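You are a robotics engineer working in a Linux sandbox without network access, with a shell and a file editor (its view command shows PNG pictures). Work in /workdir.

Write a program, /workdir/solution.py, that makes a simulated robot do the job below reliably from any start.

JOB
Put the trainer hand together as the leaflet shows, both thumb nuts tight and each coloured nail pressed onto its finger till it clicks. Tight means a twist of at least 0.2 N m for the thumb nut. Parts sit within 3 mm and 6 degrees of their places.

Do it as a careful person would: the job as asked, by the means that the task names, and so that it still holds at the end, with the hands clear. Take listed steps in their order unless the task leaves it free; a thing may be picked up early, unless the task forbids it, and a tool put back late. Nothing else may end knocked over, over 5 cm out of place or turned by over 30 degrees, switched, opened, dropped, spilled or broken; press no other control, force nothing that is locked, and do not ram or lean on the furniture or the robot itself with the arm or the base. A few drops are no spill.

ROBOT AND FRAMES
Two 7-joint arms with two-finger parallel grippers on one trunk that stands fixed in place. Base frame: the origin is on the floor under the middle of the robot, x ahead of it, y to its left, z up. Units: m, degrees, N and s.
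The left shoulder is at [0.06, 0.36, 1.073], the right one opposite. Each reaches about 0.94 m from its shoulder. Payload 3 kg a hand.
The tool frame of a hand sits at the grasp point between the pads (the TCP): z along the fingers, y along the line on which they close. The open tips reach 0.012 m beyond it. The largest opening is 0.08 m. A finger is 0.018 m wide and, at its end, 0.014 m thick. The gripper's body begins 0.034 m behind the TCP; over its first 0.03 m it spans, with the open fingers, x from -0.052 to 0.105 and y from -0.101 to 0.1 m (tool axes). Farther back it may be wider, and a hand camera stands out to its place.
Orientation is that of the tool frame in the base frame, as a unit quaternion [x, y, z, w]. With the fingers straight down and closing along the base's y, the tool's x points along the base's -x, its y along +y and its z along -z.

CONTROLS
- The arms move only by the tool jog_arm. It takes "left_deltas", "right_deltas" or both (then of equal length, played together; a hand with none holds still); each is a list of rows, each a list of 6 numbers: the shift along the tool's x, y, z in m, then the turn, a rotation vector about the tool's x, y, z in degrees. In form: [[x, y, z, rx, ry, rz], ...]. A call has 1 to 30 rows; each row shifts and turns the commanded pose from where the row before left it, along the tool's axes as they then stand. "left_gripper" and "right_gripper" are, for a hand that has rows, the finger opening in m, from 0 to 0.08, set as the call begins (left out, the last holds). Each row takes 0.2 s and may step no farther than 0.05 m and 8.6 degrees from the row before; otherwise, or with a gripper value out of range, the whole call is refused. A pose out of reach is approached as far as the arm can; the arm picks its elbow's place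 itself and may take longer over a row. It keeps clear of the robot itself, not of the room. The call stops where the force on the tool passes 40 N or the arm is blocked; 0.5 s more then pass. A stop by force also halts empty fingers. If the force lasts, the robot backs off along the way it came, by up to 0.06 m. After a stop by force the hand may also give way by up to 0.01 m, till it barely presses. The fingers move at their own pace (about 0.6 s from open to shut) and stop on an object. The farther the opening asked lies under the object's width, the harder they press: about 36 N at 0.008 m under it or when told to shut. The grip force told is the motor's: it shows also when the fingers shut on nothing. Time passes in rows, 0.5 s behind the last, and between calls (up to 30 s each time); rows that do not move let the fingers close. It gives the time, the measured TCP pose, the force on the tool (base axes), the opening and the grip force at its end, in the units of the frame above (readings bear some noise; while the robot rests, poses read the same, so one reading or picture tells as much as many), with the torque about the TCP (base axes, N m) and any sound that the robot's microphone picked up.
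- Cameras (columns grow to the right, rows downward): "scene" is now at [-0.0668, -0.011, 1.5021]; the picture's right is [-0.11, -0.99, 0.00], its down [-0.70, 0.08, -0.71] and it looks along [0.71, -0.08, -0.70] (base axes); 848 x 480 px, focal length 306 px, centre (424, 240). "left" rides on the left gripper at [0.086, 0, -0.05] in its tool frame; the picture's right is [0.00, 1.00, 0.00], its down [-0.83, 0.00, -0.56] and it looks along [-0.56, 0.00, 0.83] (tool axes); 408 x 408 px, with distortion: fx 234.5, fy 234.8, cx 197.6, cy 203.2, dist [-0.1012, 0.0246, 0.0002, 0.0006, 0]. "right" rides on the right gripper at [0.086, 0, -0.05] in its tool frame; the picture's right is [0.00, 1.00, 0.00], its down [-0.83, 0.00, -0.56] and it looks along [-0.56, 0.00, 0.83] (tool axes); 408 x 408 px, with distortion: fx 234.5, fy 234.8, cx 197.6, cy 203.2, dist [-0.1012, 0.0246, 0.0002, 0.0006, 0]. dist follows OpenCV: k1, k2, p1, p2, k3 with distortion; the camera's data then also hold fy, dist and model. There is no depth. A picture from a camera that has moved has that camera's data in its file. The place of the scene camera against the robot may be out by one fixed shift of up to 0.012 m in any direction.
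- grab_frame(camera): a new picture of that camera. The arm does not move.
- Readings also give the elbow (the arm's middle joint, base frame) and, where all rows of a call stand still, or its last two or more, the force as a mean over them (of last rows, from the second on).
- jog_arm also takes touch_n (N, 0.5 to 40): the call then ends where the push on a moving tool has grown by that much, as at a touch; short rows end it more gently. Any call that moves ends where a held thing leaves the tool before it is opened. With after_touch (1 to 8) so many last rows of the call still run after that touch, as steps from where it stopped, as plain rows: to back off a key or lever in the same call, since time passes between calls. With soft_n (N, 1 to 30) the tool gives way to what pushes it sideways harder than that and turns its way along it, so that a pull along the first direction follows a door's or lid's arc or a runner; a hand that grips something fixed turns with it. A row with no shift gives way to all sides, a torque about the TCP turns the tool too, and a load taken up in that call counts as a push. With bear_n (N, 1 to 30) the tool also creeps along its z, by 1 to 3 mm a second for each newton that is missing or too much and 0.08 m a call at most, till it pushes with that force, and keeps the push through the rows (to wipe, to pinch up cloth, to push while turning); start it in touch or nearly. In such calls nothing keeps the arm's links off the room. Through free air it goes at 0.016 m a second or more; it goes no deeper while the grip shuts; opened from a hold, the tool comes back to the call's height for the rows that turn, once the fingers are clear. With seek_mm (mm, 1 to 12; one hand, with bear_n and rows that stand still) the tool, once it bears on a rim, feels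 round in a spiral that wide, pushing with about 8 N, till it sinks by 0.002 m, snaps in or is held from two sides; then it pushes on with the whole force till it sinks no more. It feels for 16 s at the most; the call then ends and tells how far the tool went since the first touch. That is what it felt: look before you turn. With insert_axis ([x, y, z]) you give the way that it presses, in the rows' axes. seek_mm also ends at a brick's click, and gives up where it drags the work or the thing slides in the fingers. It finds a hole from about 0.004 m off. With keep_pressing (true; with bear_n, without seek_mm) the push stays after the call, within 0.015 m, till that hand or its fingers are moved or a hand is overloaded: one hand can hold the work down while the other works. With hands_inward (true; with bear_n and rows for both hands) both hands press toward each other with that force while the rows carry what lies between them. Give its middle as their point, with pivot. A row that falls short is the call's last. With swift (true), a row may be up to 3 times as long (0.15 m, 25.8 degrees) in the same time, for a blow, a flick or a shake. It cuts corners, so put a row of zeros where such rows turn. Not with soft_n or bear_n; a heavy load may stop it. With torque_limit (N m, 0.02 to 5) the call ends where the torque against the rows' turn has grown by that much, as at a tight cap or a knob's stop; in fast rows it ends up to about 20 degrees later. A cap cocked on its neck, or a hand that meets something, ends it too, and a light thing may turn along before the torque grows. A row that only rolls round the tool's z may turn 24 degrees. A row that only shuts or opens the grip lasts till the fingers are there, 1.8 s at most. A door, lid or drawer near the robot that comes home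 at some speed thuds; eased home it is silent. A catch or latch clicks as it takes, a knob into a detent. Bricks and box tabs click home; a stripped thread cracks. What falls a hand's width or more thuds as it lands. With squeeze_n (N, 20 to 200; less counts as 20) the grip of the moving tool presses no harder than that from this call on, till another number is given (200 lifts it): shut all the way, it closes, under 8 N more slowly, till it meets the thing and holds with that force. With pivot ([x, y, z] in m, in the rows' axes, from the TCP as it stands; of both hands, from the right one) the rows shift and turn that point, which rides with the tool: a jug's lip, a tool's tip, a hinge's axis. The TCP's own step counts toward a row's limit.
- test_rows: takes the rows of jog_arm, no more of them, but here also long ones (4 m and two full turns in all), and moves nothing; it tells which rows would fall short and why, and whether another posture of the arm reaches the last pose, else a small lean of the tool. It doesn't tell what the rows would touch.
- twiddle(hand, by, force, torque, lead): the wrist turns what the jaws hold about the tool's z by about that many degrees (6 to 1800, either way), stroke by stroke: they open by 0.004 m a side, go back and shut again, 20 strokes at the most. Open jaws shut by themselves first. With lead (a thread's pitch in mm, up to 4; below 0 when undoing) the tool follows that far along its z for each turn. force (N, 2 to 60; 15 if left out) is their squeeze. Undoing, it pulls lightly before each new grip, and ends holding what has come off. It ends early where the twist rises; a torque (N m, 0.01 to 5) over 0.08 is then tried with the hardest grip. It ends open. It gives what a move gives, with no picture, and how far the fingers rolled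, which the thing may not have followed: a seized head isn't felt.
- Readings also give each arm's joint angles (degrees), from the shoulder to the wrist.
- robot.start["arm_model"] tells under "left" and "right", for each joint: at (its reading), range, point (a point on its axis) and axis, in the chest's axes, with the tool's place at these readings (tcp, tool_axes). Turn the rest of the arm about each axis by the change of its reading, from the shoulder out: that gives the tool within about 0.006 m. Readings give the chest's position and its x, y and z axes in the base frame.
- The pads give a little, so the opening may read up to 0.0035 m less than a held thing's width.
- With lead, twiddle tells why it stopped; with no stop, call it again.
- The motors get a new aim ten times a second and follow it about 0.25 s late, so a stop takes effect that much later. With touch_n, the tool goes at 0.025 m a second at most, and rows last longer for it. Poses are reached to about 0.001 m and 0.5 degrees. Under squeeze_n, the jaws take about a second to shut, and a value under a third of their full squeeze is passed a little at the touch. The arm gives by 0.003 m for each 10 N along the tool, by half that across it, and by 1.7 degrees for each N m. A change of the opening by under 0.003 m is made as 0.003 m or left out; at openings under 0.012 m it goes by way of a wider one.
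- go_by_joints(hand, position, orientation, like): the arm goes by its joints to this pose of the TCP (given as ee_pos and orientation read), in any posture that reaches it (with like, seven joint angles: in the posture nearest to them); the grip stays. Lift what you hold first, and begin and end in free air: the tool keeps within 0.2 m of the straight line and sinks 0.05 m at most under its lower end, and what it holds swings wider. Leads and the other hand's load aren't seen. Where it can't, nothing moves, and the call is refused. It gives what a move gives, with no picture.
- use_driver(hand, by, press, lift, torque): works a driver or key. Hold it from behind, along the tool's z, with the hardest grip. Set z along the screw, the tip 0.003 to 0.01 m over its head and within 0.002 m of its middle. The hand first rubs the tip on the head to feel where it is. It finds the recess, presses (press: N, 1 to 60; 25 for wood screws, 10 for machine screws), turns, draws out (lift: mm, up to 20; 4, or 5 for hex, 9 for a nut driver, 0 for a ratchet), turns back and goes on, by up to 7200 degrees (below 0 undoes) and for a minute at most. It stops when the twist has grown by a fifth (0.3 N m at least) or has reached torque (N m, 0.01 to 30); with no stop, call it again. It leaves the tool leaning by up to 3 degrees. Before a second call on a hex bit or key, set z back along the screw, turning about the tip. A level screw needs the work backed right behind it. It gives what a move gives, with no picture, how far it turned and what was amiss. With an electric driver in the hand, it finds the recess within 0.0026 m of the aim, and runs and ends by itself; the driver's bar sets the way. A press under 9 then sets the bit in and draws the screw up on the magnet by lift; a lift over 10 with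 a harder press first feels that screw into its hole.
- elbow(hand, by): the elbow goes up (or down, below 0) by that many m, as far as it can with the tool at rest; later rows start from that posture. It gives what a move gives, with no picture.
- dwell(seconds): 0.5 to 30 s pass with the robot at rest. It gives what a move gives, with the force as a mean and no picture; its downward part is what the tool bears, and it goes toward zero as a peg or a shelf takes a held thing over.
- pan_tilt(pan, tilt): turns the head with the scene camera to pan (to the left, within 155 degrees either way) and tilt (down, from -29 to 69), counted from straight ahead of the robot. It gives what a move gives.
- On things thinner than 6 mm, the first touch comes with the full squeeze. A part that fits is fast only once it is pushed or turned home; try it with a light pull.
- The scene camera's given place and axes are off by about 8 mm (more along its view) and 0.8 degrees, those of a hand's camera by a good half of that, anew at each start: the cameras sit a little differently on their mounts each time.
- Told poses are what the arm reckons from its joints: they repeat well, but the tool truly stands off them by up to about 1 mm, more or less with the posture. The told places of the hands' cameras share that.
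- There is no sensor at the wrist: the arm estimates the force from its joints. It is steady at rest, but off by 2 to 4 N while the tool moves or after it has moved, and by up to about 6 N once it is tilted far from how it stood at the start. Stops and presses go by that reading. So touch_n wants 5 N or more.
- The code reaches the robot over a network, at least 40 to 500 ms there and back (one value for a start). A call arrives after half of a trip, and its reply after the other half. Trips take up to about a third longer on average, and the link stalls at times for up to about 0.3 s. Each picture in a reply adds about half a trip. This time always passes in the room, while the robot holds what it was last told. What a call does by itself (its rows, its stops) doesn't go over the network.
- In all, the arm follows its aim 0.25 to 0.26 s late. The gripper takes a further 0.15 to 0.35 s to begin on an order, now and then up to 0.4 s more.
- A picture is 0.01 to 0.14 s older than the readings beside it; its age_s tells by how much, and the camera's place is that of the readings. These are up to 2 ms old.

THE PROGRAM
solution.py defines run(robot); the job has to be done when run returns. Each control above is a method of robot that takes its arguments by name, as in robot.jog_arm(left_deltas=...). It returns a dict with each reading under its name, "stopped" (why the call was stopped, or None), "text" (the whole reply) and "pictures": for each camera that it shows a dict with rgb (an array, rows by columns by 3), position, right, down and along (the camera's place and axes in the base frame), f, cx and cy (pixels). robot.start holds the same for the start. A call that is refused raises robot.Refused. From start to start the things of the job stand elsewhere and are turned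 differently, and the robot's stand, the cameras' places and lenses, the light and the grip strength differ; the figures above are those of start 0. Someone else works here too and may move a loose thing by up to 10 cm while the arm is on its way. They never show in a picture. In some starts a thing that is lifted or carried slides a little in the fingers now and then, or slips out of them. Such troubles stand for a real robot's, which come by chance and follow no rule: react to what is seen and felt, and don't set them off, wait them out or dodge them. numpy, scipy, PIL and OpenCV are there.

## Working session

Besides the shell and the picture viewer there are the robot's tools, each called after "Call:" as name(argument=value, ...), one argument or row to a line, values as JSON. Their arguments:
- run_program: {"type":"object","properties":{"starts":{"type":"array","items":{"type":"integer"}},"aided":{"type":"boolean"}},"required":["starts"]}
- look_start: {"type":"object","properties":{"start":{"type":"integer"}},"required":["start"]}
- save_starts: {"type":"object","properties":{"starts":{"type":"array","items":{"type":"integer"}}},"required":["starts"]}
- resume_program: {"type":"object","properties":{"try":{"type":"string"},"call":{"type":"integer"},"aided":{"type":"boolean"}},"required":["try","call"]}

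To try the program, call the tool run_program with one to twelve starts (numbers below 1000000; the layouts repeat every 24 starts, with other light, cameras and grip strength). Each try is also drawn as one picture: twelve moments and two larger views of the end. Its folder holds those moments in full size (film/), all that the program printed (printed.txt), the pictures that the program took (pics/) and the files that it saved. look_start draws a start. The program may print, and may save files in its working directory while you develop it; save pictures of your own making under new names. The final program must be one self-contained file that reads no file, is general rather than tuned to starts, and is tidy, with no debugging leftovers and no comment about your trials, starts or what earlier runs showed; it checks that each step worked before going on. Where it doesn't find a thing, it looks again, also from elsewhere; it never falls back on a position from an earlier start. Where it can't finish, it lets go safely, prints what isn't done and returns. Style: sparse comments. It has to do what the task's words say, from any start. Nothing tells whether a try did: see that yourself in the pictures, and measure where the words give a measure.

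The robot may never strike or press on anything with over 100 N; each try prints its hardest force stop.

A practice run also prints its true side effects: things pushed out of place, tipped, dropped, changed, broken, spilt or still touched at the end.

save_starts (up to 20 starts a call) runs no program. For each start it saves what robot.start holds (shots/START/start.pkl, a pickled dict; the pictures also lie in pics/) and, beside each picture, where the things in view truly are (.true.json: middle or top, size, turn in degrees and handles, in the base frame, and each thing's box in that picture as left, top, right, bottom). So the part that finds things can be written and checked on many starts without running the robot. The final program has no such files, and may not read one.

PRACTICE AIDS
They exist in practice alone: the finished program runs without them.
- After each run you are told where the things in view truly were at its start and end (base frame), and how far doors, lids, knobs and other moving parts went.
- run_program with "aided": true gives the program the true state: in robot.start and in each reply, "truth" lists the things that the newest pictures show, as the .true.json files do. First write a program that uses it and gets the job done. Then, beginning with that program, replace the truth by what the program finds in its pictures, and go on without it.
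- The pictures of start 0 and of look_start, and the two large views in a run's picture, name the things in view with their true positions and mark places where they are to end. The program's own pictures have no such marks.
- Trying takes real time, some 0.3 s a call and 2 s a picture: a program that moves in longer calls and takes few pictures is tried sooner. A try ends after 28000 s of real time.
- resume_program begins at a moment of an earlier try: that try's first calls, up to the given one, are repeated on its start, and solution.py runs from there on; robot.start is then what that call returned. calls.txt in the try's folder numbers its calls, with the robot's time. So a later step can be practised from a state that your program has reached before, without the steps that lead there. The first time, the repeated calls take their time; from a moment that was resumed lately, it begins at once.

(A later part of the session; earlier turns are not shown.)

```bash
cd /workdir && ls runs | tail -20 && wc -l src/*.py dev/*.py && for s in 8; do sed -n '/survey/,$p' runs/023_start$s/trace.txt | grep -v "grasp\|track_base" | cut -c1-170 | head -80; done
```

```text
020_start13
020_start17
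020_start19
020_start2
020_start7
021_start2
022_start0
022_start17
022_start2
022_start21
022_start3
022_start5
022_start8
023_start1
023_start13
023_start2
023_start21
023_start22
023_start5
023_start8
    86 src/00_head.py
    70 src/10_shapes.py
   110 src/12_parts.py
   301 src/20_vision.py
   110 src/30_search.py
   136 src/32_scene.py
   132 src/40_arm.py
   385 src/50_plan.py
   202 src/60_moves.py
   447 src/70_job.py
     5 dev/_state.py
    35 dev/c1.py
    12 dev/e1.py
    20 dev/e10.py
    25 dev/e11.py
    37 dev/e2.py
    40 dev/e3.py
    20 dev/e4.py
    33 dev/e5.py
    18 dev/e6.py
    19 dev/e7.py
    18 dev/e8.py
    27 dev/e9.py
    49 dev/fingerfit.py
    60 dev/geo.py
    28 dev/handfit.py
     9 dev/hist.py
    80 dev/lib0.py
     6 dev/m1.py
    11 dev/m2.py
    20 dev/m3.py
    32 dev/m4.py
    16 dev/mont.py
    47 dev/nailfit.py
    67 dev/off.py
     4 dev/only.py
     5 dev/res.py
    52 dev/rp.py
   103 dev/shapes_fit.py
     5 dev/sub.py
    16 dev/t1.py
    28 dev/t10.py
    18 dev/t11.py
    14 dev/t12.py
    11 dev/t13.py
    14 dev/t2.py
    25 dev/t3.py
    12 dev/t4.py
    11 dev/t5.py
    15 dev/t6.py
    14 dev/t7.py
    20 dev/t8.py
    22 dev/t9.py
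   127 dev/trace.py
    31 dev/x1.py
    42 dev/x2.py
    47 dev/xlib.py
  3349 total
  41    90 survey edge (-0.001,0.557) missing [] shift (-70,-20,0)
  41    90 PART ring finger
  46   100 inspect ring finger True score0.80 n347 area1145 err(0.8,0.3,-0.2) yaw1.4 tilt 16/17 at(911,-393,751) gap0.05
  46   100  pick ring finger r G(-9,9,14) lean31/46 open12 room0.6 c14.4 unsquare
  53   109  pick !! Trouble the jaws shut badly on the ring finger
  53   109 bring !! Trouble the jaws shut badly on the ring finger
  53   109 EXC the jaws shut badly on the ring finger
  53   109 recover 
  58   115 inspect ring finger False score0.48 n328 area1184 true (928,-375,749)t90 (651,-330,748)t0
  66   124 inspect ring finger True score0.67 n371 area1184 err(0.1,0.8,0.2) yaw90.2 tilt 90/90 at(928,-374,749) gap0.12
  66   124  nudge ring finger r shift(-14,2,0) lean40 c17.1
  68   134   ~ jog_arm {'touch_n': 5} row 8 (right hand): touch  F (-2,1,-2) z33.7 gap0.0 []
  68   134      went (-0.1,-1.3,-0.3) F (-2,1,-2)
  69   136      went (-10.1,0.7,-3.5) F (-1,0,2)
  75   146 inspect ring finger True score0.65 n320 area1070 err(1.9,0.1,-0.2) yaw2.0 tilt 42/49 at(925,-373,749) gap0.14
  75   146 bring !! Lost the jaws cannot get at the ring finger
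  75   146 EXC the jaws cannot get at the ring finger
  75   146 recover 
```

```bash
cd /workdir && cat src/00_head.py src/10_shapes.py src/12_parts.py src/32_scene.py
```

```text
"""Assembles the trainer hand: cushion, palm, fingers, back, cuff, thumb nuts, nails."""
import copy
import functools
import itertools
from dataclasses import dataclass

import cv2
import numpy as np
from scipy import ndimage
from scipy.optimize import linear_sum_assignment
from scipy.spatial import ConvexHull
from scipy.spatial.transform import Rotation

MM = 0.001
X, Y, Z = np.eye(3)
TABLE = 0.74  # the datum for heights; each arm feels how far off it its own readings are


# ---------------------------------------------------------------- poses

def pose(at=(0, 0, 0), rot=None):
    T = np.eye(4)
    T[:3, 3] = at
    if rot is not None:
        T[:3, :3] = rot
    return T


def turn(axis, degrees):
    return pose(rot=Rotation.from_rotvec(np.radians(degrees) * np.asarray(axis, float)).as_matrix())


def inv(T):
    return pose(-T[:3, :3].T @ T[:3, 3], T[:3, :3].T)


def put(T, points):
    return np.asarray(points) @ T[:3, :3].T + T[:3, 3]


def exp(d):
    return pose(d[:3], Rotation.from_rotvec(d[3:]).as_matrix())


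def log(T):
    return np.r_[T[:3, 3], Rotation.from_matrix(T[:3, :3]).as_rotvec()]


def apart(A, B):
    """Distance in m and angle in degrees between two poses."""
    d = log(inv(A) @ B)
    return np.linalg.norm(d[:3]), np.degrees(np.linalg.norm(d[3:]))


def unit(v):
    return v / max(np.linalg.norm(v), 1e-12)


def heading(v):
    return np.degrees(np.arctan2(v[..., 1], v[..., 0]))


def wrap(degrees):
    return (degrees + 180) % 360 - 180


def raised(T, dz):
    return pose((0, 0, dz)) @ T


def flat(x, y, z, yaw=0):
    """A level pose, given in mm and degrees."""
    return pose(np.array([x, y, z]) * MM) @ turn(Z, yaw)


def levelled(T, z):
    return pose((*T[:2, 3], z)) @ turn(Z, heading(T[:3, 0]))


def about(point, T):
    return pose(point) @ T @ pose(-np.asarray(point))


def sigmas(mm, degrees):
    return np.r_[np.ones(3) * np.asarray(mm) * MM, np.radians(np.ones(3) * np.asarray(degrees))]


# ---------------------------------------------------------------- shapes (unions of convex pieces, sizes in mm)

def circle(r, at=(0, 0), n=24):
    a = np.arange(n) * 2 * np.pi / n
    return np.c_[at[0] + r * np.cos(a), at[1] + r * np.sin(a)]


def oblong(x0, x1, y0, y1):
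    return np.array([[x0, y0], [x1, y0], [x1, y1], [x0, y1]], float)


def prism(outline, z0, z1, corner=0.0, bevel=0.0):
    """A convex counter-clockwise outline, extruded, with rounded corners and bevelled edges."""
    outline = np.asarray(outline, float)
    rings = []
    steps = [(bevel, 0), (0.3 * bevel, 0.3 * bevel), (0, bevel)] if bevel else [(0, 0)]
    for inset, rise in steps:
        ring = outline
        if corner:
            ring = []
            for a, b, c in zip(np.roll(outline, 1, 0), outline, np.roll(outline, -1, 0)):
                m, n = (unit(np.array([e[1], -e[0]])) for e in (b - a, c - b))
                centre = b - corner * (m + n) / (1 + m @ n)
                ring += [centre + (corner - inset) * unit(m + (n - m) * t) for t in np.linspace(0, 1, 5)]
        rings += [np.c_[ring, np.full(len(ring), z)] for z in (z0 + rise, z1 - rise)]
    return np.vstack(rings)


def box(x0, x1, y0, y1, z0, z1):
    return prism(oblong(x0, x1, y0, y1), z0, z1)


class Solid:
    """A convex piece, as corners and as half-spaces."""

    def __init__(self, corners):
        self.corners = np.asarray(corners) * MM
        planes = np.unique(ConvexHull(self.corners).equations.round(6), axis=0)
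        self.normals, self.offsets = planes[:, :3], -planes[:, 3]
        self.centre = (self.corners.min(0) + self.corners.max(0)) / 2
        self.radius = np.linalg.norm(self.corners - self.centre, axis=1).max()

    def pierce(self, origins, directions, grown=0.0):
        """Where rays enter and leave; they miss where the first lies behind the second."""
        room = self.offsets + grown - origins @ self.normals.T
        rate = np.atleast_2d(directions) @ self.normals.T
        rate = np.where(np.abs(rate) < 1e-9, 1e-9, rate)
        t = room / rate
        return np.where(rate < 0, t, -np.inf).max(1), np.where(rate > 0, t, np.inf).min(1)


class Shape:
    """pieces show the part's colour, extras don't.

    holes are (x, y, z, radius, facing), with a negative radius for the rim of a coloured face. pinches are
    (x, y, z, closing direction, width, cost); rough ones only serve to move the part. rests are the turns
    about x in which it can lie, spins those about z that leave it the same.
    """

    def __init__(self, colour, pieces, holes=(), extras=(), pinches=(), rough=(), rests=(0, 180), spins=(0,)):
        self.colour, self.pinches, self.rough, self.rests, self.spins = colour, list(pinches), list(rough), rests, spins
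        self.pieces = [Solid(p) for p in pieces]
        self.extras = [Solid(p) for p in extras]
        self.solids = self.pieces + self.extras
        self.holes = [(np.array(h[:3]) * MM, h[3] * MM, h[4]) for h in holes]
        self.points = np.vstack([p.corners for p in self.pieces])
        self.corners = np.vstack([p.corners for p in self.solids])
        self.centre = (self.points.min(0) + self.points.max(0)) / 2
        self.radius = np.linalg.norm(self.corners - self.centre, axis=1).max()


# ---------------------------------------------------------------- the kit
# Frames: base and plates at the front stud with y toward the wrist, fingers at the eye and nails at the socket
# with x toward the tip; z = 0 is the underside.

STUD_GAP = 56
STUD_TOPS = (69, 74)
CUSHION_Z, PALM_Z, FINGER_Z, BACK_Z, BACK_TOP = 14, 23.7, 33.8, 45, 55.5
PIN_TOP, PEG_FROM_TIP, BED_Z, CUFF_DEPTH, THREAD = 43.2, 14.2, 10.4, 16.35, 6.5

# The leaflet: pin, heading, length, half width and nail of each finger.
DIGITS = {'thumb': ((-45.6, 3.6), -151, 68, 10.2, 'purple'),
          'little finger': ((33, -32), -69, 66, 8.75, 'blue'),
          'middle finger': ((-11, -32), -97, 96, 8.75, 'teal'),
          'index finger': ((-33, -32), -111, 82, 8.75, 'red'),
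          'ring finger': ((11, -32), -83, 82, 8.75, 'yellow')}
ANY_SIDE = (0, 90, 180, -90)


def rod(x, y, radius, z0, z1):
    return prism(circle(radius, (x, y), 12), z0, z1)


def base_shape():
    cradles = []
    for pin, angle, length, half, _ in DIGITS.values():
        T, w = pose((*pin, 0)) @ turn(Z, angle) @ pose((length - 18, 0, 0)), half + 3.55
        walls = [(-w, w, 33.7), (-w, 2.35 - w, 40.5), (w - 2.35, w, 40.5)]
        cradles += [put(T, box(-4.6, 4.6, y0, y1, CUSHION_Z, top)) for y0, y1, top in walls]
    studs = [rod(0, y, 2.9, CUSHION_Z, top) for y, top in zip((0, STUD_GAP), STUD_TOPS)]
    return Shape('cradle', cradles, extras=[box(-112, 88, -142, 78, 0, CUSHION_Z)] + studs, rests=(0,))


def board_shape(rails, stands=()):
    extras = [box(-122, 122, y - 2.5, y + 2.5, 8, 15) for y in rails] + [box(x - 4, x + 4, -88, -70, 8, 20) for x in stands]
    return Shape('board', [box(-134, 134, -114.5, 114.5, 0, 8)], extras=extras, rests=(0,))


def plate(height, bevel):
    return [prism(oblong(-26.1, 26.1, 10, 74), 0, height, 7.8, bevel),
            prism([(-26.1, 38), (-54.3, 5), (-38, -39.7), (39.8, -39.7), (43, -2.2), (26.1, 38)], 0, height, 7.8, bevel)]


def stud_holes(height):
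    return [(0, y, z, 3.45, facing) for y in (0, STUD_GAP) for z, facing in ((height, 1), (0, -1))]


def wrist_pinches(z):
    return [(0, y, z, X, 52.2, cost) for y, cost in ((47, 3), (52, 0), (57, 0), (62, 0.6), (68, 4))]


def palm_shape():
    block = [prism(oblong(-25.3, 25.3, 10, 73), 8, 21.2, 3, 1.5),
             prism([(-25.3, 36), (-31.4, 10), (-31.4, -19), (39.1, -19), (39.1, -5), (25.3, 36)], 8, 21.2, 3, 1.5)]
    pins = [rod(*d[0], 2.5, 10, 19.5) for d in DIGITS.values()]
    return Shape('skin', plate(10.2, 2.4) + block, stud_holes(21.2), pins, wrist_pinches(7.5))


def finger_shape(length, half):
    bed = np.vstack([prism(oblong(20, length - 3.5, -half, half), 0, BED_Z, 4.5, 4.4),
                     prism(oblong(20, length, 3.5 - half, half - 3.5), 2.4, BED_Z, 2.6, 2.5)])
    pieces = [prism(circle(7.5), 0, 10.5), box(0, 16, -5.1, 5.1, 0, 10.5), bed,
              prism(oblong(11.7, length - 22, -half, half), -0.2, 14.1, 4.5, 4.4)]
    peg, middle = length - PEG_FROM_TIP, length / 2 - 2
    holes = [(0, 0, 10.5, 3.2, 1), (0, 0, 0, 3.2, -1), (peg, 0, 11.6, 2.1, 1)]
    stations = [(x, abs(x - middle) / 12) for x in middle + np.arange(-28, 29, 7) if 17 < x < length - 14]
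    thick = [(x, cost) for x, cost in stations if x < length - 26]
    pinches = [(x, 0, 7.5, Y, 2 * half, cost) for x, cost in stations] + [(x, 0, 9.6, Y, 2 * half, cost + 3) for x, cost in thick]
    rough = [(x, 0, 7, Z, 14.3, cost) for x, cost in thick]
    rough += [(x, 0, 7, turn(X, angle)[:3, 1], 1.64 * half + 4.8, cost + 4) for x, cost in thick[::2] for angle in (35, -35)]
    rough += [(*put(turn(Z, angle), (-5, 0, 6.5)), turn(Z, angle)[:3, 1], 15, 5) for angle in (20, -20, 40, -40)]
    return Shape('skin', pieces, holes, [rod(peg, 0, 1.75, BED_Z, 12.8)], pinches, rough, ANY_SIDE)


def cuff_shape():
    pieces = [box(-29.8, 29.8, -14, 14, 16.35, 20.75), box(-29.8, -27.3, -14, 14, 0, 20.75), box(27.3, 29.8, -14, 14, 0, 20.75)]
    pinches = [(0, 0, 12, X, 59.6, 0), (0, 0, 18.55, Y, 28, 3)]
    return Shape('pink', pieces, [(0, 0, 20.75, 3.6, 1), (0, 0, 16.35, 3.6, -1)], (), pinches, (), ANY_SIDE, (0, 180))


def nut_shape():
    pinches = [(0, 0, 9, turn(Z, angle)[:3, 0], 25.2, 0) for angle in range(0, 180, 15)]
    holes = [(0, 0, 13.5, 3, 1), (0, 0, 13.5, -12.7, 1), (0, 0, 0, 3, -1), (0, 0, 3.8, -12.7, -1)]
    return Shape('brass', [prism(circle(12.85, n=32), 3.8, 13.5)], holes, [rod(0, 0, 7, 0, 3.8)], pinches,
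                 [(0, 0, 7, Z, 14, 1)], (0, 90, 180), range(0, 360, 30))


def nail_shape(colour):
    stations = [(-10.3, 2.8, 3.1), (-9.5, 4.7, 3.5), (-7, 6.9, 4.6), (-2, 7.5, 5.2), (6, 7.6, 5.5),
                (12, 6.9, 5.4), (16, 5.4, 4.4), (18.4, 3.4, 3.8), (20, 0.9, 3.4)]
    section = [(0.83, 0), (1, 0.3), (1, 0.65), (0.88, 0.85), (0.27, 1)]
    corners = [(x, side * half * y, top * z) for x, half, top in stations for y, z in section for side in (1, -1)]
    pinches = [(-8, 0, 1.8, Y, 15, 6), (2, 0, 1.8, Y, 15.2, 0), (12.5, 0, 1.8, Y, 15.2, 6)]
    rough = [(4, 0, 2.75, Z, 5.5, 0), (4.85, 0, 1.8, X, 30.3, 6)]
    return Shape(colour, [corners], [(0, 0, 0, 1.8, -1)], (), pinches, rough, ANY_SIDE)


BASE = base_shape()
BOARDS = [board_shape((12.5, 83)), board_shape((12, 43.5), range(-100, 101, 50))]
CUSHION = Shape('plum', [prism(oblong(-28, 28, -36.3, 73.7), 0, 9.2, 5.7, 3.4)], stud_holes(9.2),
                pinches=[(0, y, 4.6, X, 56, abs(y - 24) / 20) for y in (-20, 0, 20, 24, 28, 32, 36, 56)])
CRADLE = Shape('cradle', [box(-4.6, 4.6, -12.3, 12.3, CUSHION_Z, 40)], pinches=[(0, 0, 25, X, 9.2, 0)])
PROBE = Shape(None, [box(-12, 12, -18, 18, 0, 10)])
PALM = palm_shape()
BACK = Shape('skin', plate(10.05, 3.9), stud_holes(10.05), pinches=wrist_pinches(5))
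CUFF = cuff_shape()
NUT = nut_shape()
FINGERS = {(length, half): finger_shape(length, half) for _, _, length, half, _ in DIGITS.values()}
NAILS = {d[4]: nail_shape(d[4]) for d in DIGITS.values()}


class Part:
    """drawn is its place by the leaflet and placed where it came to sit, both in the frame of the base.

    entry is how far above its place it meets its stud or pin, host the part that carries that pin.
    T is its pose while it is loose, last where it was when that got lost, fast whether it is screwed or clicked on.
    """

    def __init__(self, name, shape, drawn, entry=0, host=None):
        self.name, self.shape, self.drawn, self.entry, self.host = name, shape, drawn, entry * MM, host
        self.placed, self.T, self.last = drawn, None, None
        self.mounted, self.fast, self.tried = False, False, []
        self.is_finger, self.is_nail = shape in FINGERS.values(), shape in NAILS.values()

    def put_at(self, T):
        twin = copy.copy(self)
        twin.T, twin.tried = T, []
        return twin

    @property
    def seat(self):
        """Where it has to go as its host sits."""
        if self.host is None:
            return self.drawn
        T = self.host.placed @ inv(self.host.drawn) @ self.drawn
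        return T if self.is_nail else pose(T[:3, 3], self.drawn[:3, :3])

    @property
    def centre(self):
        return put(self.T, self.shape.centre)

    @property
    def family(self):
        return self.shape.colour, self.is_finger


def kit():
    """The leaflet's steps in their order, each with its parts."""
    def on_studs(name, shape, z, stud=None):
        top = STUD_TOPS[1 if stud is None else stud] - (CUFF_DEPTH if shape is CUFF else 0)
        return Part(name, shape, flat(0, STUD_GAP * (stud or 0), z), top - z)

    palm, fingers, nails = on_studs('palm', PALM, PALM_Z), [], []
    for name, (pin, angle, length, half, colour) in DIGITS.items():
        finger = Part(name, FINGERS[length, half], flat(*pin, FINGER_Z, angle), PIN_TOP - FINGER_Z, palm)
        nails.append(Part(colour + ' nail', NAILS[colour], finger.drawn @ flat(length - PEG_FROM_TIP, 0, BED_Z + 0.6), 2, finger))
        fingers.append(finger)
    return [[on_studs('cushion', CUSHION, CUSHION_Z)], [palm], fingers,
            [on_studs('back', BACK, BACK_Z)], [on_studs('cuff', CUFF, BACK_TOP - CUFF_DEPTH, 1)],
            [on_studs('front nut', NUT, BACK_TOP, 0), on_studs('rear nut', NUT, BACK_TOP + 4.4, 1)], nails]


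class Scene:
    """What is known of the table and the things on it."""

    def __init__(self):
        self.edge, self.base, self.boards = None, None, {}
        self.steps = kit()
        self.parts = [part for step in self.steps for part in step]

    def assembly(self):
        return [(BASE, ALONE)] + [(part.shape, part.placed) for part in self.parts if part.mounted]

    def loose(self, *without):
        return [(part.shape, part.T) for part in self.parts if part.T is not None and not part.mounted and part not in without]

    def things(self, *without):
        built = [] if self.base is None else [(shape, self.base @ seat) for shape, seat in self.assembly()]
        return built + list(self.boards.items()) + self.loose(*without)

    def around(self, point, shape, *without):
        return [(s, T) for s, T in self.things(*without) if s.colour != 'board'
                and np.linalg.norm(put(T, s.centre) - point) < s.radius + shape.radius + 0.02]

    def top(self):
        return XS[:, None] > (np.polyval(self.edge, YS) - 0.01 if self.edge is not None else 0.55 + 0 * YS)

    def fit_base(self, views, sigma, others):
        members = [(shape, T) for shape, T in self.assembly() if shape in (BASE, CUSHION, PALM, BACK)]
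        small = [(shape, self.base @ T) for shape, T in self.assembly()[1:] if shape not in (CUSHION, PALM, BACK)]
        return Fit(members, self.base, views, sigma, CLOSE, small + others)

    def find_base(self, views):
        members = self.assembly()
        fits = [Fit(members, T, views, sigmas((20, 20, 8), (1, 1, 10)), (14, 10, 7, 5, 3, 2))
                for T in hunt(members, views, [TABLE], [], 4, self.top(), margin=6)]
        best = max(fits, key=lambda fit: fit.score, default=None)
        if best is None or best.score < 0.42:
            return False
        self.base = levelled(best.T, TABLE)
        return True

    def find_boards(self, views):
        for shape, side in zip(BOARDS, (1, -1)):
            where = self.top() & (side * (YS - self.base[1, 3]) > 0.15)
            for T in hunt([(shape, ALONE)], views, [TABLE], [], 1, where, range(-120, -55, 4), 8):
                near = nearest_views(views, T[:3, 3], 4)
                others = [thing for thing in self.things() if thing[0] not in BOARDS]
                fit = Fit([(shape, ALONE)], T, near, sigmas((20, 20, 0.1), (0.01, 0.01, 10)), (14, 9, 5, 3, 2), others)
                if fit.score > 0.3 or shape not in self.boards:
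                    self.boards[shape] = fit.T

    def weigh(self, part, T, centre, views, *without):
        near = nearest_views(views, centre)
        if near:
            fit = examine(part.shape, centre, heading(T[:3, 0]), near, self.around(centre, part.shape, *without), (9, 6, 4, 2.5, 1.8))
            if fit.score > 0.3 and fit.area > 60 and TABLE - 0.004 < put(fit.T, part.shape.centre)[2] < TABLE + 0.1:
                return fit
        return None

    def find_parts(self, views, wanted):
        """Looks for these parts all over the table, large ones first."""
        for part in wanted:
            part.T = None
        for part in sorted(wanted, key=lambda part: -part.shape.radius):
            yaws = [0] if part.shape is NUT else range(0, 360 if part.shape in (PALM, BACK) else 180, 12)
            heights = TABLE + np.array([0.002, 0.018, 0.042])
            sites = hunt([(part.shape, ALONE)], views, heights, self.things(), 3, self.top(), yaws)
            fits = [self.weigh(part, T, put(T, part.shape.centre), views) for T in sites]
            best = max(filter(None, fits), key=lambda fit: fit.merit, default=None)
            if best:
                part.T = best.T
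        for family in {part.family for part in wanted}:
            self.tell_apart([part for part in wanted if part.family == family], views)

    def tell_apart(self, parts, views):
        found = [part for part in parts if part.T is not None]
        if len({part.shape for part in parts}) < 2 or not found:
            return
        fits = [[self.weigh(part, site.T, site.centre, views, site) for site in found] for part in parts]
        for part in parts:
            part.T = None
        for i, j in zip(*linear_sum_assignment([[-fit.merit if fit else 0 for fit in row] for row in fits])):
            if fits[i][j]:
                parts[i].T = fits[i][j].T
```

```bash
cd /workdir && cat src/70_job.py
```

```text
# ---------------------------------------------------------------- the job

# Where to feel for a pin or peg that was missed, in mm along and across the finger.
PIN_SPOTS = [(0, 0), (0, 0), (1.6, 0), (-1.6, 0), (0, 1.6), (0, -1.6)]
PEG_SPOTS = [(0, 0)] + [tuple(radius * turn(Z, first + angle)[:2, 0]) for radius, first in ((1.7, 0), (2.9, 30))
                        for angle in (0, 180, 60, 240, 120, 300)]


class Job(Workplace):

    def pick(self, hold):
        """Takes a part, after a last look at it, and lifts it clear."""
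        arm, part = hold.arm, hold.part
        part.tried.append(hold.G)
        self.travel(arm, backed_off(hold.start, 0.028), hold.opening)
        others = self.scene.around(part.centre, part.shape, part)
        upright = np.abs(part.T[2, :3])
        fit = Fit([(part.shape, ALONE)], part.T, [arm.look()], sigmas(2 - 1.9 * upright, 0.1 + 2 * upright), CLOSE, others)
        if fit.count > 40 and (fit.score < 0.35 or np.linalg.norm(put(fit.T, part.shape.centre) - part.centre) > 0.004):
            raise Trouble(f'the {part.name} has moved')
        start = fit.T @ inv(part.T) @ hold.start
        self.grasp(hold, start)
        arm.load, part.last, part.T = hold, part.centre, None
        if arm.go(raised(arm.aim, 0.015), step=0.005, touch_n=15):
            part.T = start @ inv(hold.G)
            self.let_go(arm, hold.opening)
            raise Trouble(f'the {part.name} is caught')

    def grasp(self, hold, T):
        arm = hold.arm
        if self.lower(arm, T, backed_off(T, 0.008)) > 0.002:
            arm.fly(backed_off(arm.aim, 0.03))
            raise Trouble(f'something is in the way of the jaws at the {hold.part.name}')
        arm.set_jaws(0)
        if not hold.width - 0.0045 < arm.gap < hold.width + 0.002:
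            self.let_go(arm, hold.opening)
            raise Trouble(f'the jaws shut badly on the {hold.part.name}')

    def lower(self, arm, goal, *through, step=0.003):
        """Goes down by touch and leaves the tool unloaded; tells how far above the goal it was stopped."""
        free = arm.force[2]
        stopped = through and arm.go(*through, step=0.005, touch_n=8) or arm.go(goal, step=step, touch_n=7)
        short = arm.at[2, 3] - goal[2, 3] if stopped else 0
        if stopped:
            self.ease(arm, free)
        return short

    def ease(self, arm, free, spare=0.0007):
        rise = 0.0003 * max(arm.force[2] - free, 0) + spare
        if rise > 0.0006:
            arm.go(raised(arm.aim, rise))

    def press(self, arm, force, free, floor):
        """Presses straight down, step by step, until something clicks or the force is reached."""
        clicks = arm.clicks
        for _ in range(18):
            lack = force - (arm.force[2] - free)
            if arm.clicks > clicks or lack < 1 or arm.at[2, 3] < floor:
                return
            if arm.go(raised(arm.aim, -np.clip(lack / 3000, 0.0008, 0.0025)), rest=2):
                return

    def let_go(self, arm, opening):
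        arm.load = None
        arm.set_jaws(opening)
        arm.fly(backed_off(arm.aim, 0.025), step=0.02)

    def look_in_hand(self, hold):
        """Measures how the part sits in the jaws; gives the view."""
        view, shape, closing = hold.arm.look(), hold.part.shape, np.abs(hold.G[:3, 1])
        others, best = self.scene.around(hold.arm.at[:3, 3], shape), None
        for mm, reaches in ((0.9, CLOSE[1:]), (2.5, CLOSE), (5, (12, 8) + CLOSE)):
            sigma = sigmas(mm - (mm - 0.4) * closing, (0.7 if hold.square else 5) + 5 * closing)
            fit = Fit([(shape, ALONE)], inv(hold.G), [view], sigma, reaches, others, put(hold.G, 0.008 * Z), held=True)
            if best is None or fit.score > best.score + 0.06:
                best = fit
        if best.score > 0.5:
            hold.G = inv(best.T)
        return view

    def plan(self, part, T=None):
        """The best way to take a part straight to its place, if there is one, and all holds on it."""
        relief = self.relief(part)
        part = part if T is None else part.put_at(T)
        options = [holds(arm, part, relief) for arm in self.arms]
        ways = [best_release(held, self.scene.base, relief) for held in options]
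        return min(filter(None, ways), key=lambda way: way[1].cost, default=None), sorted(sum(options, []), key=lambda hold: hold.cost)

    def bring(self, part):
        """Takes a part to its place, or else makes it easier to take."""
        scene, relief = self.scene, self.relief(part)
        way, options = self.plan(part)
        nudge = None if way else roll_over(scene, self.arms, part, relief)
        if len(part.tried) > 2 or not (nudge or options):
            nudge = draw_clear(scene, self.arms, part, relief) or nudge
        if nudge:
            self.nudge(part, nudge)
        elif way:
            self.get_bearings(way[0].arm, part)
            self.pick(way[0])
            self.place(*way)
        elif options:
            hold = self.best_to_right(options)
            self.pick(hold)
            if not hold.square:
                self.look_in_hand(hold)
            self.put_down(self.hand_over(hold) if needs_turning(hold) else hold)
        else:
            raise Lost(f'the jaws cannot get at the {part.name}')

    def get_bearings(self, arm, part):
        """Measures where a part has to go with the camera of the arm that brings it."""
        if part.is_nail:
            try:
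                self.review(part.host, arm)
            finally:
                part.host.mounted = True
        if self.gauge is not arm:
            self.check_base(arm)

    def nudge(self, part, nudge):
        arm = nudge.arm
        self.travel(arm, raised(nudge.start, 0.012), 0)
        arm.go(raised(nudge.start, -0.003), step=0.002, touch_n=5)
        arm.go(pose(nudge.shift) @ arm.aim, step=0.003, bear_n=5)
        part.T, part.tried = nudge.result, []
        arm.fly(raised(arm.aim, 0.025))

    def best_to_right(self, options):
        """The hold from which a part is best turned upright."""
        options = sorted(options, key=lambda hold: hold.cost + (20 if needs_turning(hold) else 0.12 * max(lean(hold.G) - 23, 0)))
        weighed = set()
        for hold in options:
            kind = (hold.arm.side, *np.round(hold.G[:2, 3] / 0.004), *np.round(hold.G[:2, 0] * 2))
            if kind not in weighed and (not needs_turning(hold) or counter_hold(hold, self.other(hold.arm))):
                return hold
            weighed.add(kind)
        return options[0]

    def hand_over(self, hold):
        """The other arm takes the part from its top."""
        giver, taker = hold.arm, self.other(hold.arm)
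        self.travel(giver, giving_pose(giver))
        self.look_in_hand(hold)
        counter = counter_hold(hold, taker)
        if counter is None:
            return hold
        T = giver.at @ inv(hold.G) @ counter.G
        self.travel(taker, T @ pose((0, 0, -0.08)), counter.width + 0.016, alone=False)
        if not taker.go(T, step=0.01, touch_n=10) or apart(taker.at, T)[0] < 0.003:
            taker.set_jaws(0)
        if counter.width - 0.0045 < taker.gap < counter.width + 0.002:
            hold, leaving, opening = counter, giver, hold.width + 0.016
        else:
            leaving, opening = taker, counter.width + 0.016
        leaving.load, hold.arm.load = None, hold
        leaving.set_jaws(opening)
        leaving.fly(leaving.aim @ pose((0, 0, -0.08)), step=0.02)
        hold.part.last = hold.arm.at[:3, 3]
        return hold

    def put_down(self, hold):
        """Leaves a held part on free ground, if possible where it can then be taken straight to its place."""
        arm, part, scene, relief = hold.arm, hold.part, self.scene, self.relief()
        near = put(scene.base, part.seat[:3, 3])
        for upright, margin in ((True, 8), (False, 20), (False, 8)):
            ways = put_downs(hold, flat_places(scene, relief, part.shape, margin), relief, near, upright)
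            if ways:
                break
        else:
            raise Trouble(f'there is no room to put the {part.name} down')
        best, weighed = (np.inf, ways[0]), []
        for way in ways if upright else []:
            if len(weighed) < 24 and way[0].cost + 2 < best[0] and all(np.abs(way[1] - T).max() > 0.045 for T in weighed):
                weighed.append(way[1])
                onward = self.plan(part, way[1])[0]
                best = min(best, (way[0].cost + onward[1].cost if onward else np.inf, way), key=lambda pair: pair[0])
        release, place = best[1]
        T = release.goal @ hold.G
        self.travel(arm, raised(T, 0.014))
        self.lower(arm, T)
        part.T, part.tried = place, []
        self.let_go(arm, hold.width + release.play)

    def place(self, hold, release):
        """Puts a held part onto its stud, pin or peg and lets go."""
        arm, part, scene = hold.arm, hold.part, self.scene
        spots = list(PIN_SPOTS) if part.is_finger else [(0, 0)] * 2
        for _ in range(len(spots) + 3):
            hover = max(part.entry + 0.006 - release.goal[2, 3], 0.004)
            self.travel(arm, raised(scene.base @ part.seat @ release.goal @ hold.G, hover))
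            part.last, before = arm.at[:3, 3], hold.G
            view = self.look_in_hand(hold)
            fit = scene.fit_base([view], sigmas((2, 2, 0.1), (0.02, 0.02, 1)), scene.loose() + [(part.shape, arm.at @ inv(hold.G))])
            if fit.count > 100 and fit.score < 0.25:
                self.gauge = None
                raise Trouble('the base has moved')
            distance, angle = apart(before, hold.G)
            if distance > 0.002 or angle > 3:
                way = best_release([hold], scene.base, self.relief())
                if way is None:
                    break
                release = way[1]
                continue
            T = scene.base @ part.seat @ flat(*spots.pop(0), 0) @ release.goal @ hold.G
            arm.fly(raised(T, hover))
            if self.press_on(hold) if part.is_nail else self.thread(hold, T, hover):
                part.T, part.tried = scene.base @ raised(part.seat, THREAD * MM * (part.shape is NUT)), []
                return self.let_go(arm, hold.width + release.play)
            arm.go(raised(T, hover), step=0.005)
            if not spots:
                break
        self.put_down(hold)

    def thread(self, hold, T, hover):
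        """Lowers a held part; tells whether its hole has found the stud or pin."""
        arm, free = hold.arm, hold.arm.force[2]
        short = self.lower(arm, T)
        if hold.part.is_finger:
            return max(short, arm.at[2, 3] - T[2, 3]) < 0.0012
        if short > 0.002:
            arm.jog([STILL] * 2, bear_n=8, seek_mm=4, insert_axis=(-arm.aim[2, :3]).tolist())
            self.ease(arm, free, max(T[2, 3] - arm.at[2, 3], 0.0007))
        return arm.at[2, 3] < T[2, 3] + max(hover - 0.010, 0.0025)

    def press_on(self, hold):
        """Feels for the peg with a held nail and presses it on; tells whether it sits on the peg."""
        arm, nail = hold.arm, hold.part
        poses = [self.scene.base @ nail.seat @ flat(x, y, 0) @ hold.G for x, y in PEG_SPOTS]
        clicks, floor, heights = arm.clicks, poses[0][2, 3] - 0.004, []
        arm.go(raised(poses[0], 0.0065), rest=3)
        free = arm.force[2]

        def feel(T):
            arm.go(raised(arm.aim, T[2, 3] + 0.0065 - arm.aim[2, 3]), raised(T, 0.0065), raised(T, 0.002), step=0.005, rest=2)
            self.press(arm, 6, free, floor)
            return arm.at[2, 3] + 0.000285 * (arm.force[2] - free)

        for T in poses:
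            heights.append(feel(T))
            if T is poses[0] and arm.clicks == clicks:
                self.press(arm, 16, free, floor)
            if arm.clicks > clicks:
                break
            if len(heights) > 2 and min(heights) < np.median(heights) - 0.0009:
                if np.argmin(heights) < len(heights) - 1:
                    feel(poses[np.argmin(heights)])
                if arm.clicks == clicks:
                    self.press(arm, 26, free, floor)
                break
        else:
            return False
        nail.fast = arm.clicks > clicks
        arm.go(raised(arm.aim, max(arm.at[2, 3] - arm.aim[2, 3], 0) * 1.5), rest=2)
        return True

    def press_home(self, nail):
        """Presses on a nail that lies on its peg with the shut jaws; tells whether it clicked."""
        touch = wipe(self.arms, nail, np.zeros(3), nail.T, self.relief(nail))
        if touch is None:
            return False
        arm, clicks = touch.arm, touch.arm.clicks
        self.travel(arm, raised(touch.start, 0.012), 0)
        arm.go(raised(touch.start, 0.003), rest=3)
        self.press(arm, 32, arm.force[2], touch.start[2, 3] - 0.008)
        arm.go(raised(touch.start, 0.025), step=0.01)
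        return arm.clicks > clicks

    def tighten(self, nut):
        """Runs a nut down its stud; tells whether it came tight."""
        scene = self.scene
        height = max((inv(scene.base @ nut.seat) @ nut.T)[2, 3], 0)

        def grip(arm, tilt):
            middle = put(scene.base @ nut.seat, (height + 0.0087) * Z)
            yaw = heading(middle - arm.shoulder) - 45 * arm.sign
            return pose(middle) @ leaned(arm, middle, tilt, yaw) @ pose((0, 0, -0.0083 + tilt * 0.00008))

        stances = [(arm, tilt) for tilt in range(0, 25, 2) for arm in (self.active, self.other(self.active))]
        arm, tilt = next(((arm, tilt) for arm, tilt in stances if arm.reaches(grip(arm, tilt), 0.003)), (None, 0))
        if arm is None:
            raise Lost(f'the {nut.name} is out of reach')
        if self.gauge is not arm:
            self.check_base(arm)
        T = grip(arm, tilt)
        self.travel(arm, raised(T, 0.016), 0.038)
        if self.lower(arm, T) > 0.003:
            raise Trouble(f'something is in the way of the jaws at the {nut.name}')
        tight, floor = False, T[2, 3] - height - 0.0018
        for _ in range(5):
            turns = (arm.at[2, 3] - floor) / MM
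            if tight or turns < 0.3:
                break
            stopped = arm.call('twiddle', hand=arm.side, by=float(min(360 * turns, 1800)), force=15, torque=0.33, lead=1)
            tight = 'torque asked' in (stopped or '')
            arm.resync()
        nut.T = scene.base @ raised(nut.seat, max(arm.at[2, 3] - floor - 0.0018, 0))
        self.let_go(arm, 0.038)
        return tight

    def misplacement(self, part):
        """How far a part is off its seat: sideways and upward in m, and in degrees."""
        off = inv(self.scene.base @ part.seat) @ part.T
        shifts = [put(off, k * part.shape.centre) - k * part.shape.centre for k in range(3 if part.is_finger else 2)]
        angle = np.degrees(np.arccos(min(off[2, 2], 1))) if part.shape is NUT else min(
            apart(off, turn(Z, spin))[1] for spin in part.shape.spins)
        return max(np.hypot(*shift[:2]) for shift in shifts[:2]), max(shift[2] for shift in shifts), angle

    def is_on(self, part):
        """Whether a part sits on its stud, pin or peg, though it may not be fast yet."""
        if part.shape is NUT:
            limits = 0.0035, 0.011, 40
        elif part.is_nail:
            limits = (0.005, 0.006, 30) if part.fast else (0.0025, 0.005, 15)
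        else:
            limits = 0.0045, 0.003, 7
        return bool(np.all(np.less(self.misplacement(part), limits)))

    def settle(self, part):
        part.placed, part.mounted = levelled(inv(self.scene.base) @ part.T, part.drawn[2, 3]), True

    def review(self, part, arm=None):
        """Measures a mounted part anew; it counts as loose again if it has left its place."""
        part.mounted, part.T = False, self.scene.base @ part.placed
        if self.inspect(part, arm) and self.is_on(part):
            self.settle(part)

    def mount(self, part):
        """Gets one part into its place, and sees that it is."""
        pressed = False
        for _ in range(10):
            try:
                self.locate(part)
                if not self.is_on(part) or (pressed and not part.fast):
                    part.fast = pressed = False
                    self.bring(part)
                elif part.shape is NUT and not (part.fast and self.misplacement(part)[1] < 0.003):
                    part.fast = self.tighten(part)
                elif part.is_nail and not part.fast:
                    part.fast, pressed = self.press_home(part), True
                else:
                    return self.settle(part)
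            except Trouble as trouble:
                print(trouble)
                self.recover()

    def recover(self, tries=3):
        """Frees the arms and puts down what they still hold."""
        try:
            for arm in self.arms:
                if apart(arm.aim, arm.home)[0] > 0.02:
                    arm.go(raised(arm.aim, 0.02), step=0.01)
            for arm in self.arms:
                if arm.load and self.gauge is None:
                    self.check_base(self.other(arm))
                if arm.load:
                    self.put_down(arm.load)
        except Trouble:
            if tries == 1:
                raise
            self.recover(tries - 1)

    def draw_base_near(self):
        """Slides the base by a cradle until the upright tool reaches its studs and finger tips."""
        scene = self.scene
        for _ in range(4):
            shift = base_shift(scene, self.arms)
            if np.linalg.norm(shift) < 0.008:
                return
            relief, middle, options = self.relief(), put(scene.base, BASE.extras[0].centre), []
            for pin, angle, length, _, _ in DIGITS.values():
                cradle = Part('base', CRADLE, flat(*pin, 0, angle) @ flat(length - 18, 0, 0))
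                cradle.T = scene.base @ cradle.seat
                lever = abs(np.cross(cradle.centre - middle, unit(shift))[2])
                options += [(hold.cost + lever / 0.008, hold) for arm in self.arms for hold in holds(arm, cradle, relief)
                            if hold.square and arm.reaches(pose(shift) @ hold.start)]
            if not options:
                return
            hold = min(options, key=lambda pair: pair[0])[1]
            arm, known = hold.arm, scene.base
            try:
                self.check_base(arm)
                if apart(known, scene.base)[0] > 0.005:
                    continue
                T = scene.base @ inv(known) @ hold.start
                self.travel(arm, backed_off(T, 0.028), hold.opening)
                self.grasp(hold, T)
                arm.go(pose(shift) @ T, step=0.008, touch_n=25)
                scene.base = pose((arm.at[:3, 3] - T[:3, 3]) * (1, 1, 0)) @ scene.base
                self.let_go(arm, hold.opening)
            except Trouble as trouble:
                print(trouble)
                self.recover()
            self.check_base(arm)

    def do_step(self, parts):
        """Mounts the parts of one of the leaflet's steps; tells whether all are in place."""
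        for _ in range(3):
            for part in parts:
                try:
                    if not part.mounted:
                        self.mount(part)
                except Lost as loss:
                    print(loss)
            for part in parts:
                try:
                    if part.mounted and (part.is_finger or part.is_nail):
                        self.review(part)
                except Trouble as trouble:
                    print(trouble)
                    self.recover()
            if all(part.mounted for part in parts):
                return True
        return False

    def assemble(self):
        self.survey()
        self.draw_base_near()
        for step in self.scene.steps:
            if not self.do_step(step):
                return

    def leave(self):
        """Sets down what is still held and takes both hands away."""
        for arm in self.arms:
            try:
                if arm.load:
                    opening = arm.load.width + 0.008
                    self.lower(arm, raised(arm.aim, TABLE - arm.aim[2, 3]), step=0.005)
                    self.let_go(arm, opening)
                self.travel(arm, arm.home, alone=False)
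            except Trouble as trouble:
                print(trouble)
                arm.go(raised(arm.aim, 0.08), step=0.02)


def run(robot):
    job = Job(robot)
    try:
        job.assemble()
    except (Trouble, Lost, robot.Refused) as reason:
        print('Stopped:', reason)
    job.leave()
    left = [part.name for part in job.scene.parts if not part.mounted]
    print('Not done: ' + ', '.join(left) if left else 'The trainer hand is together.')
```

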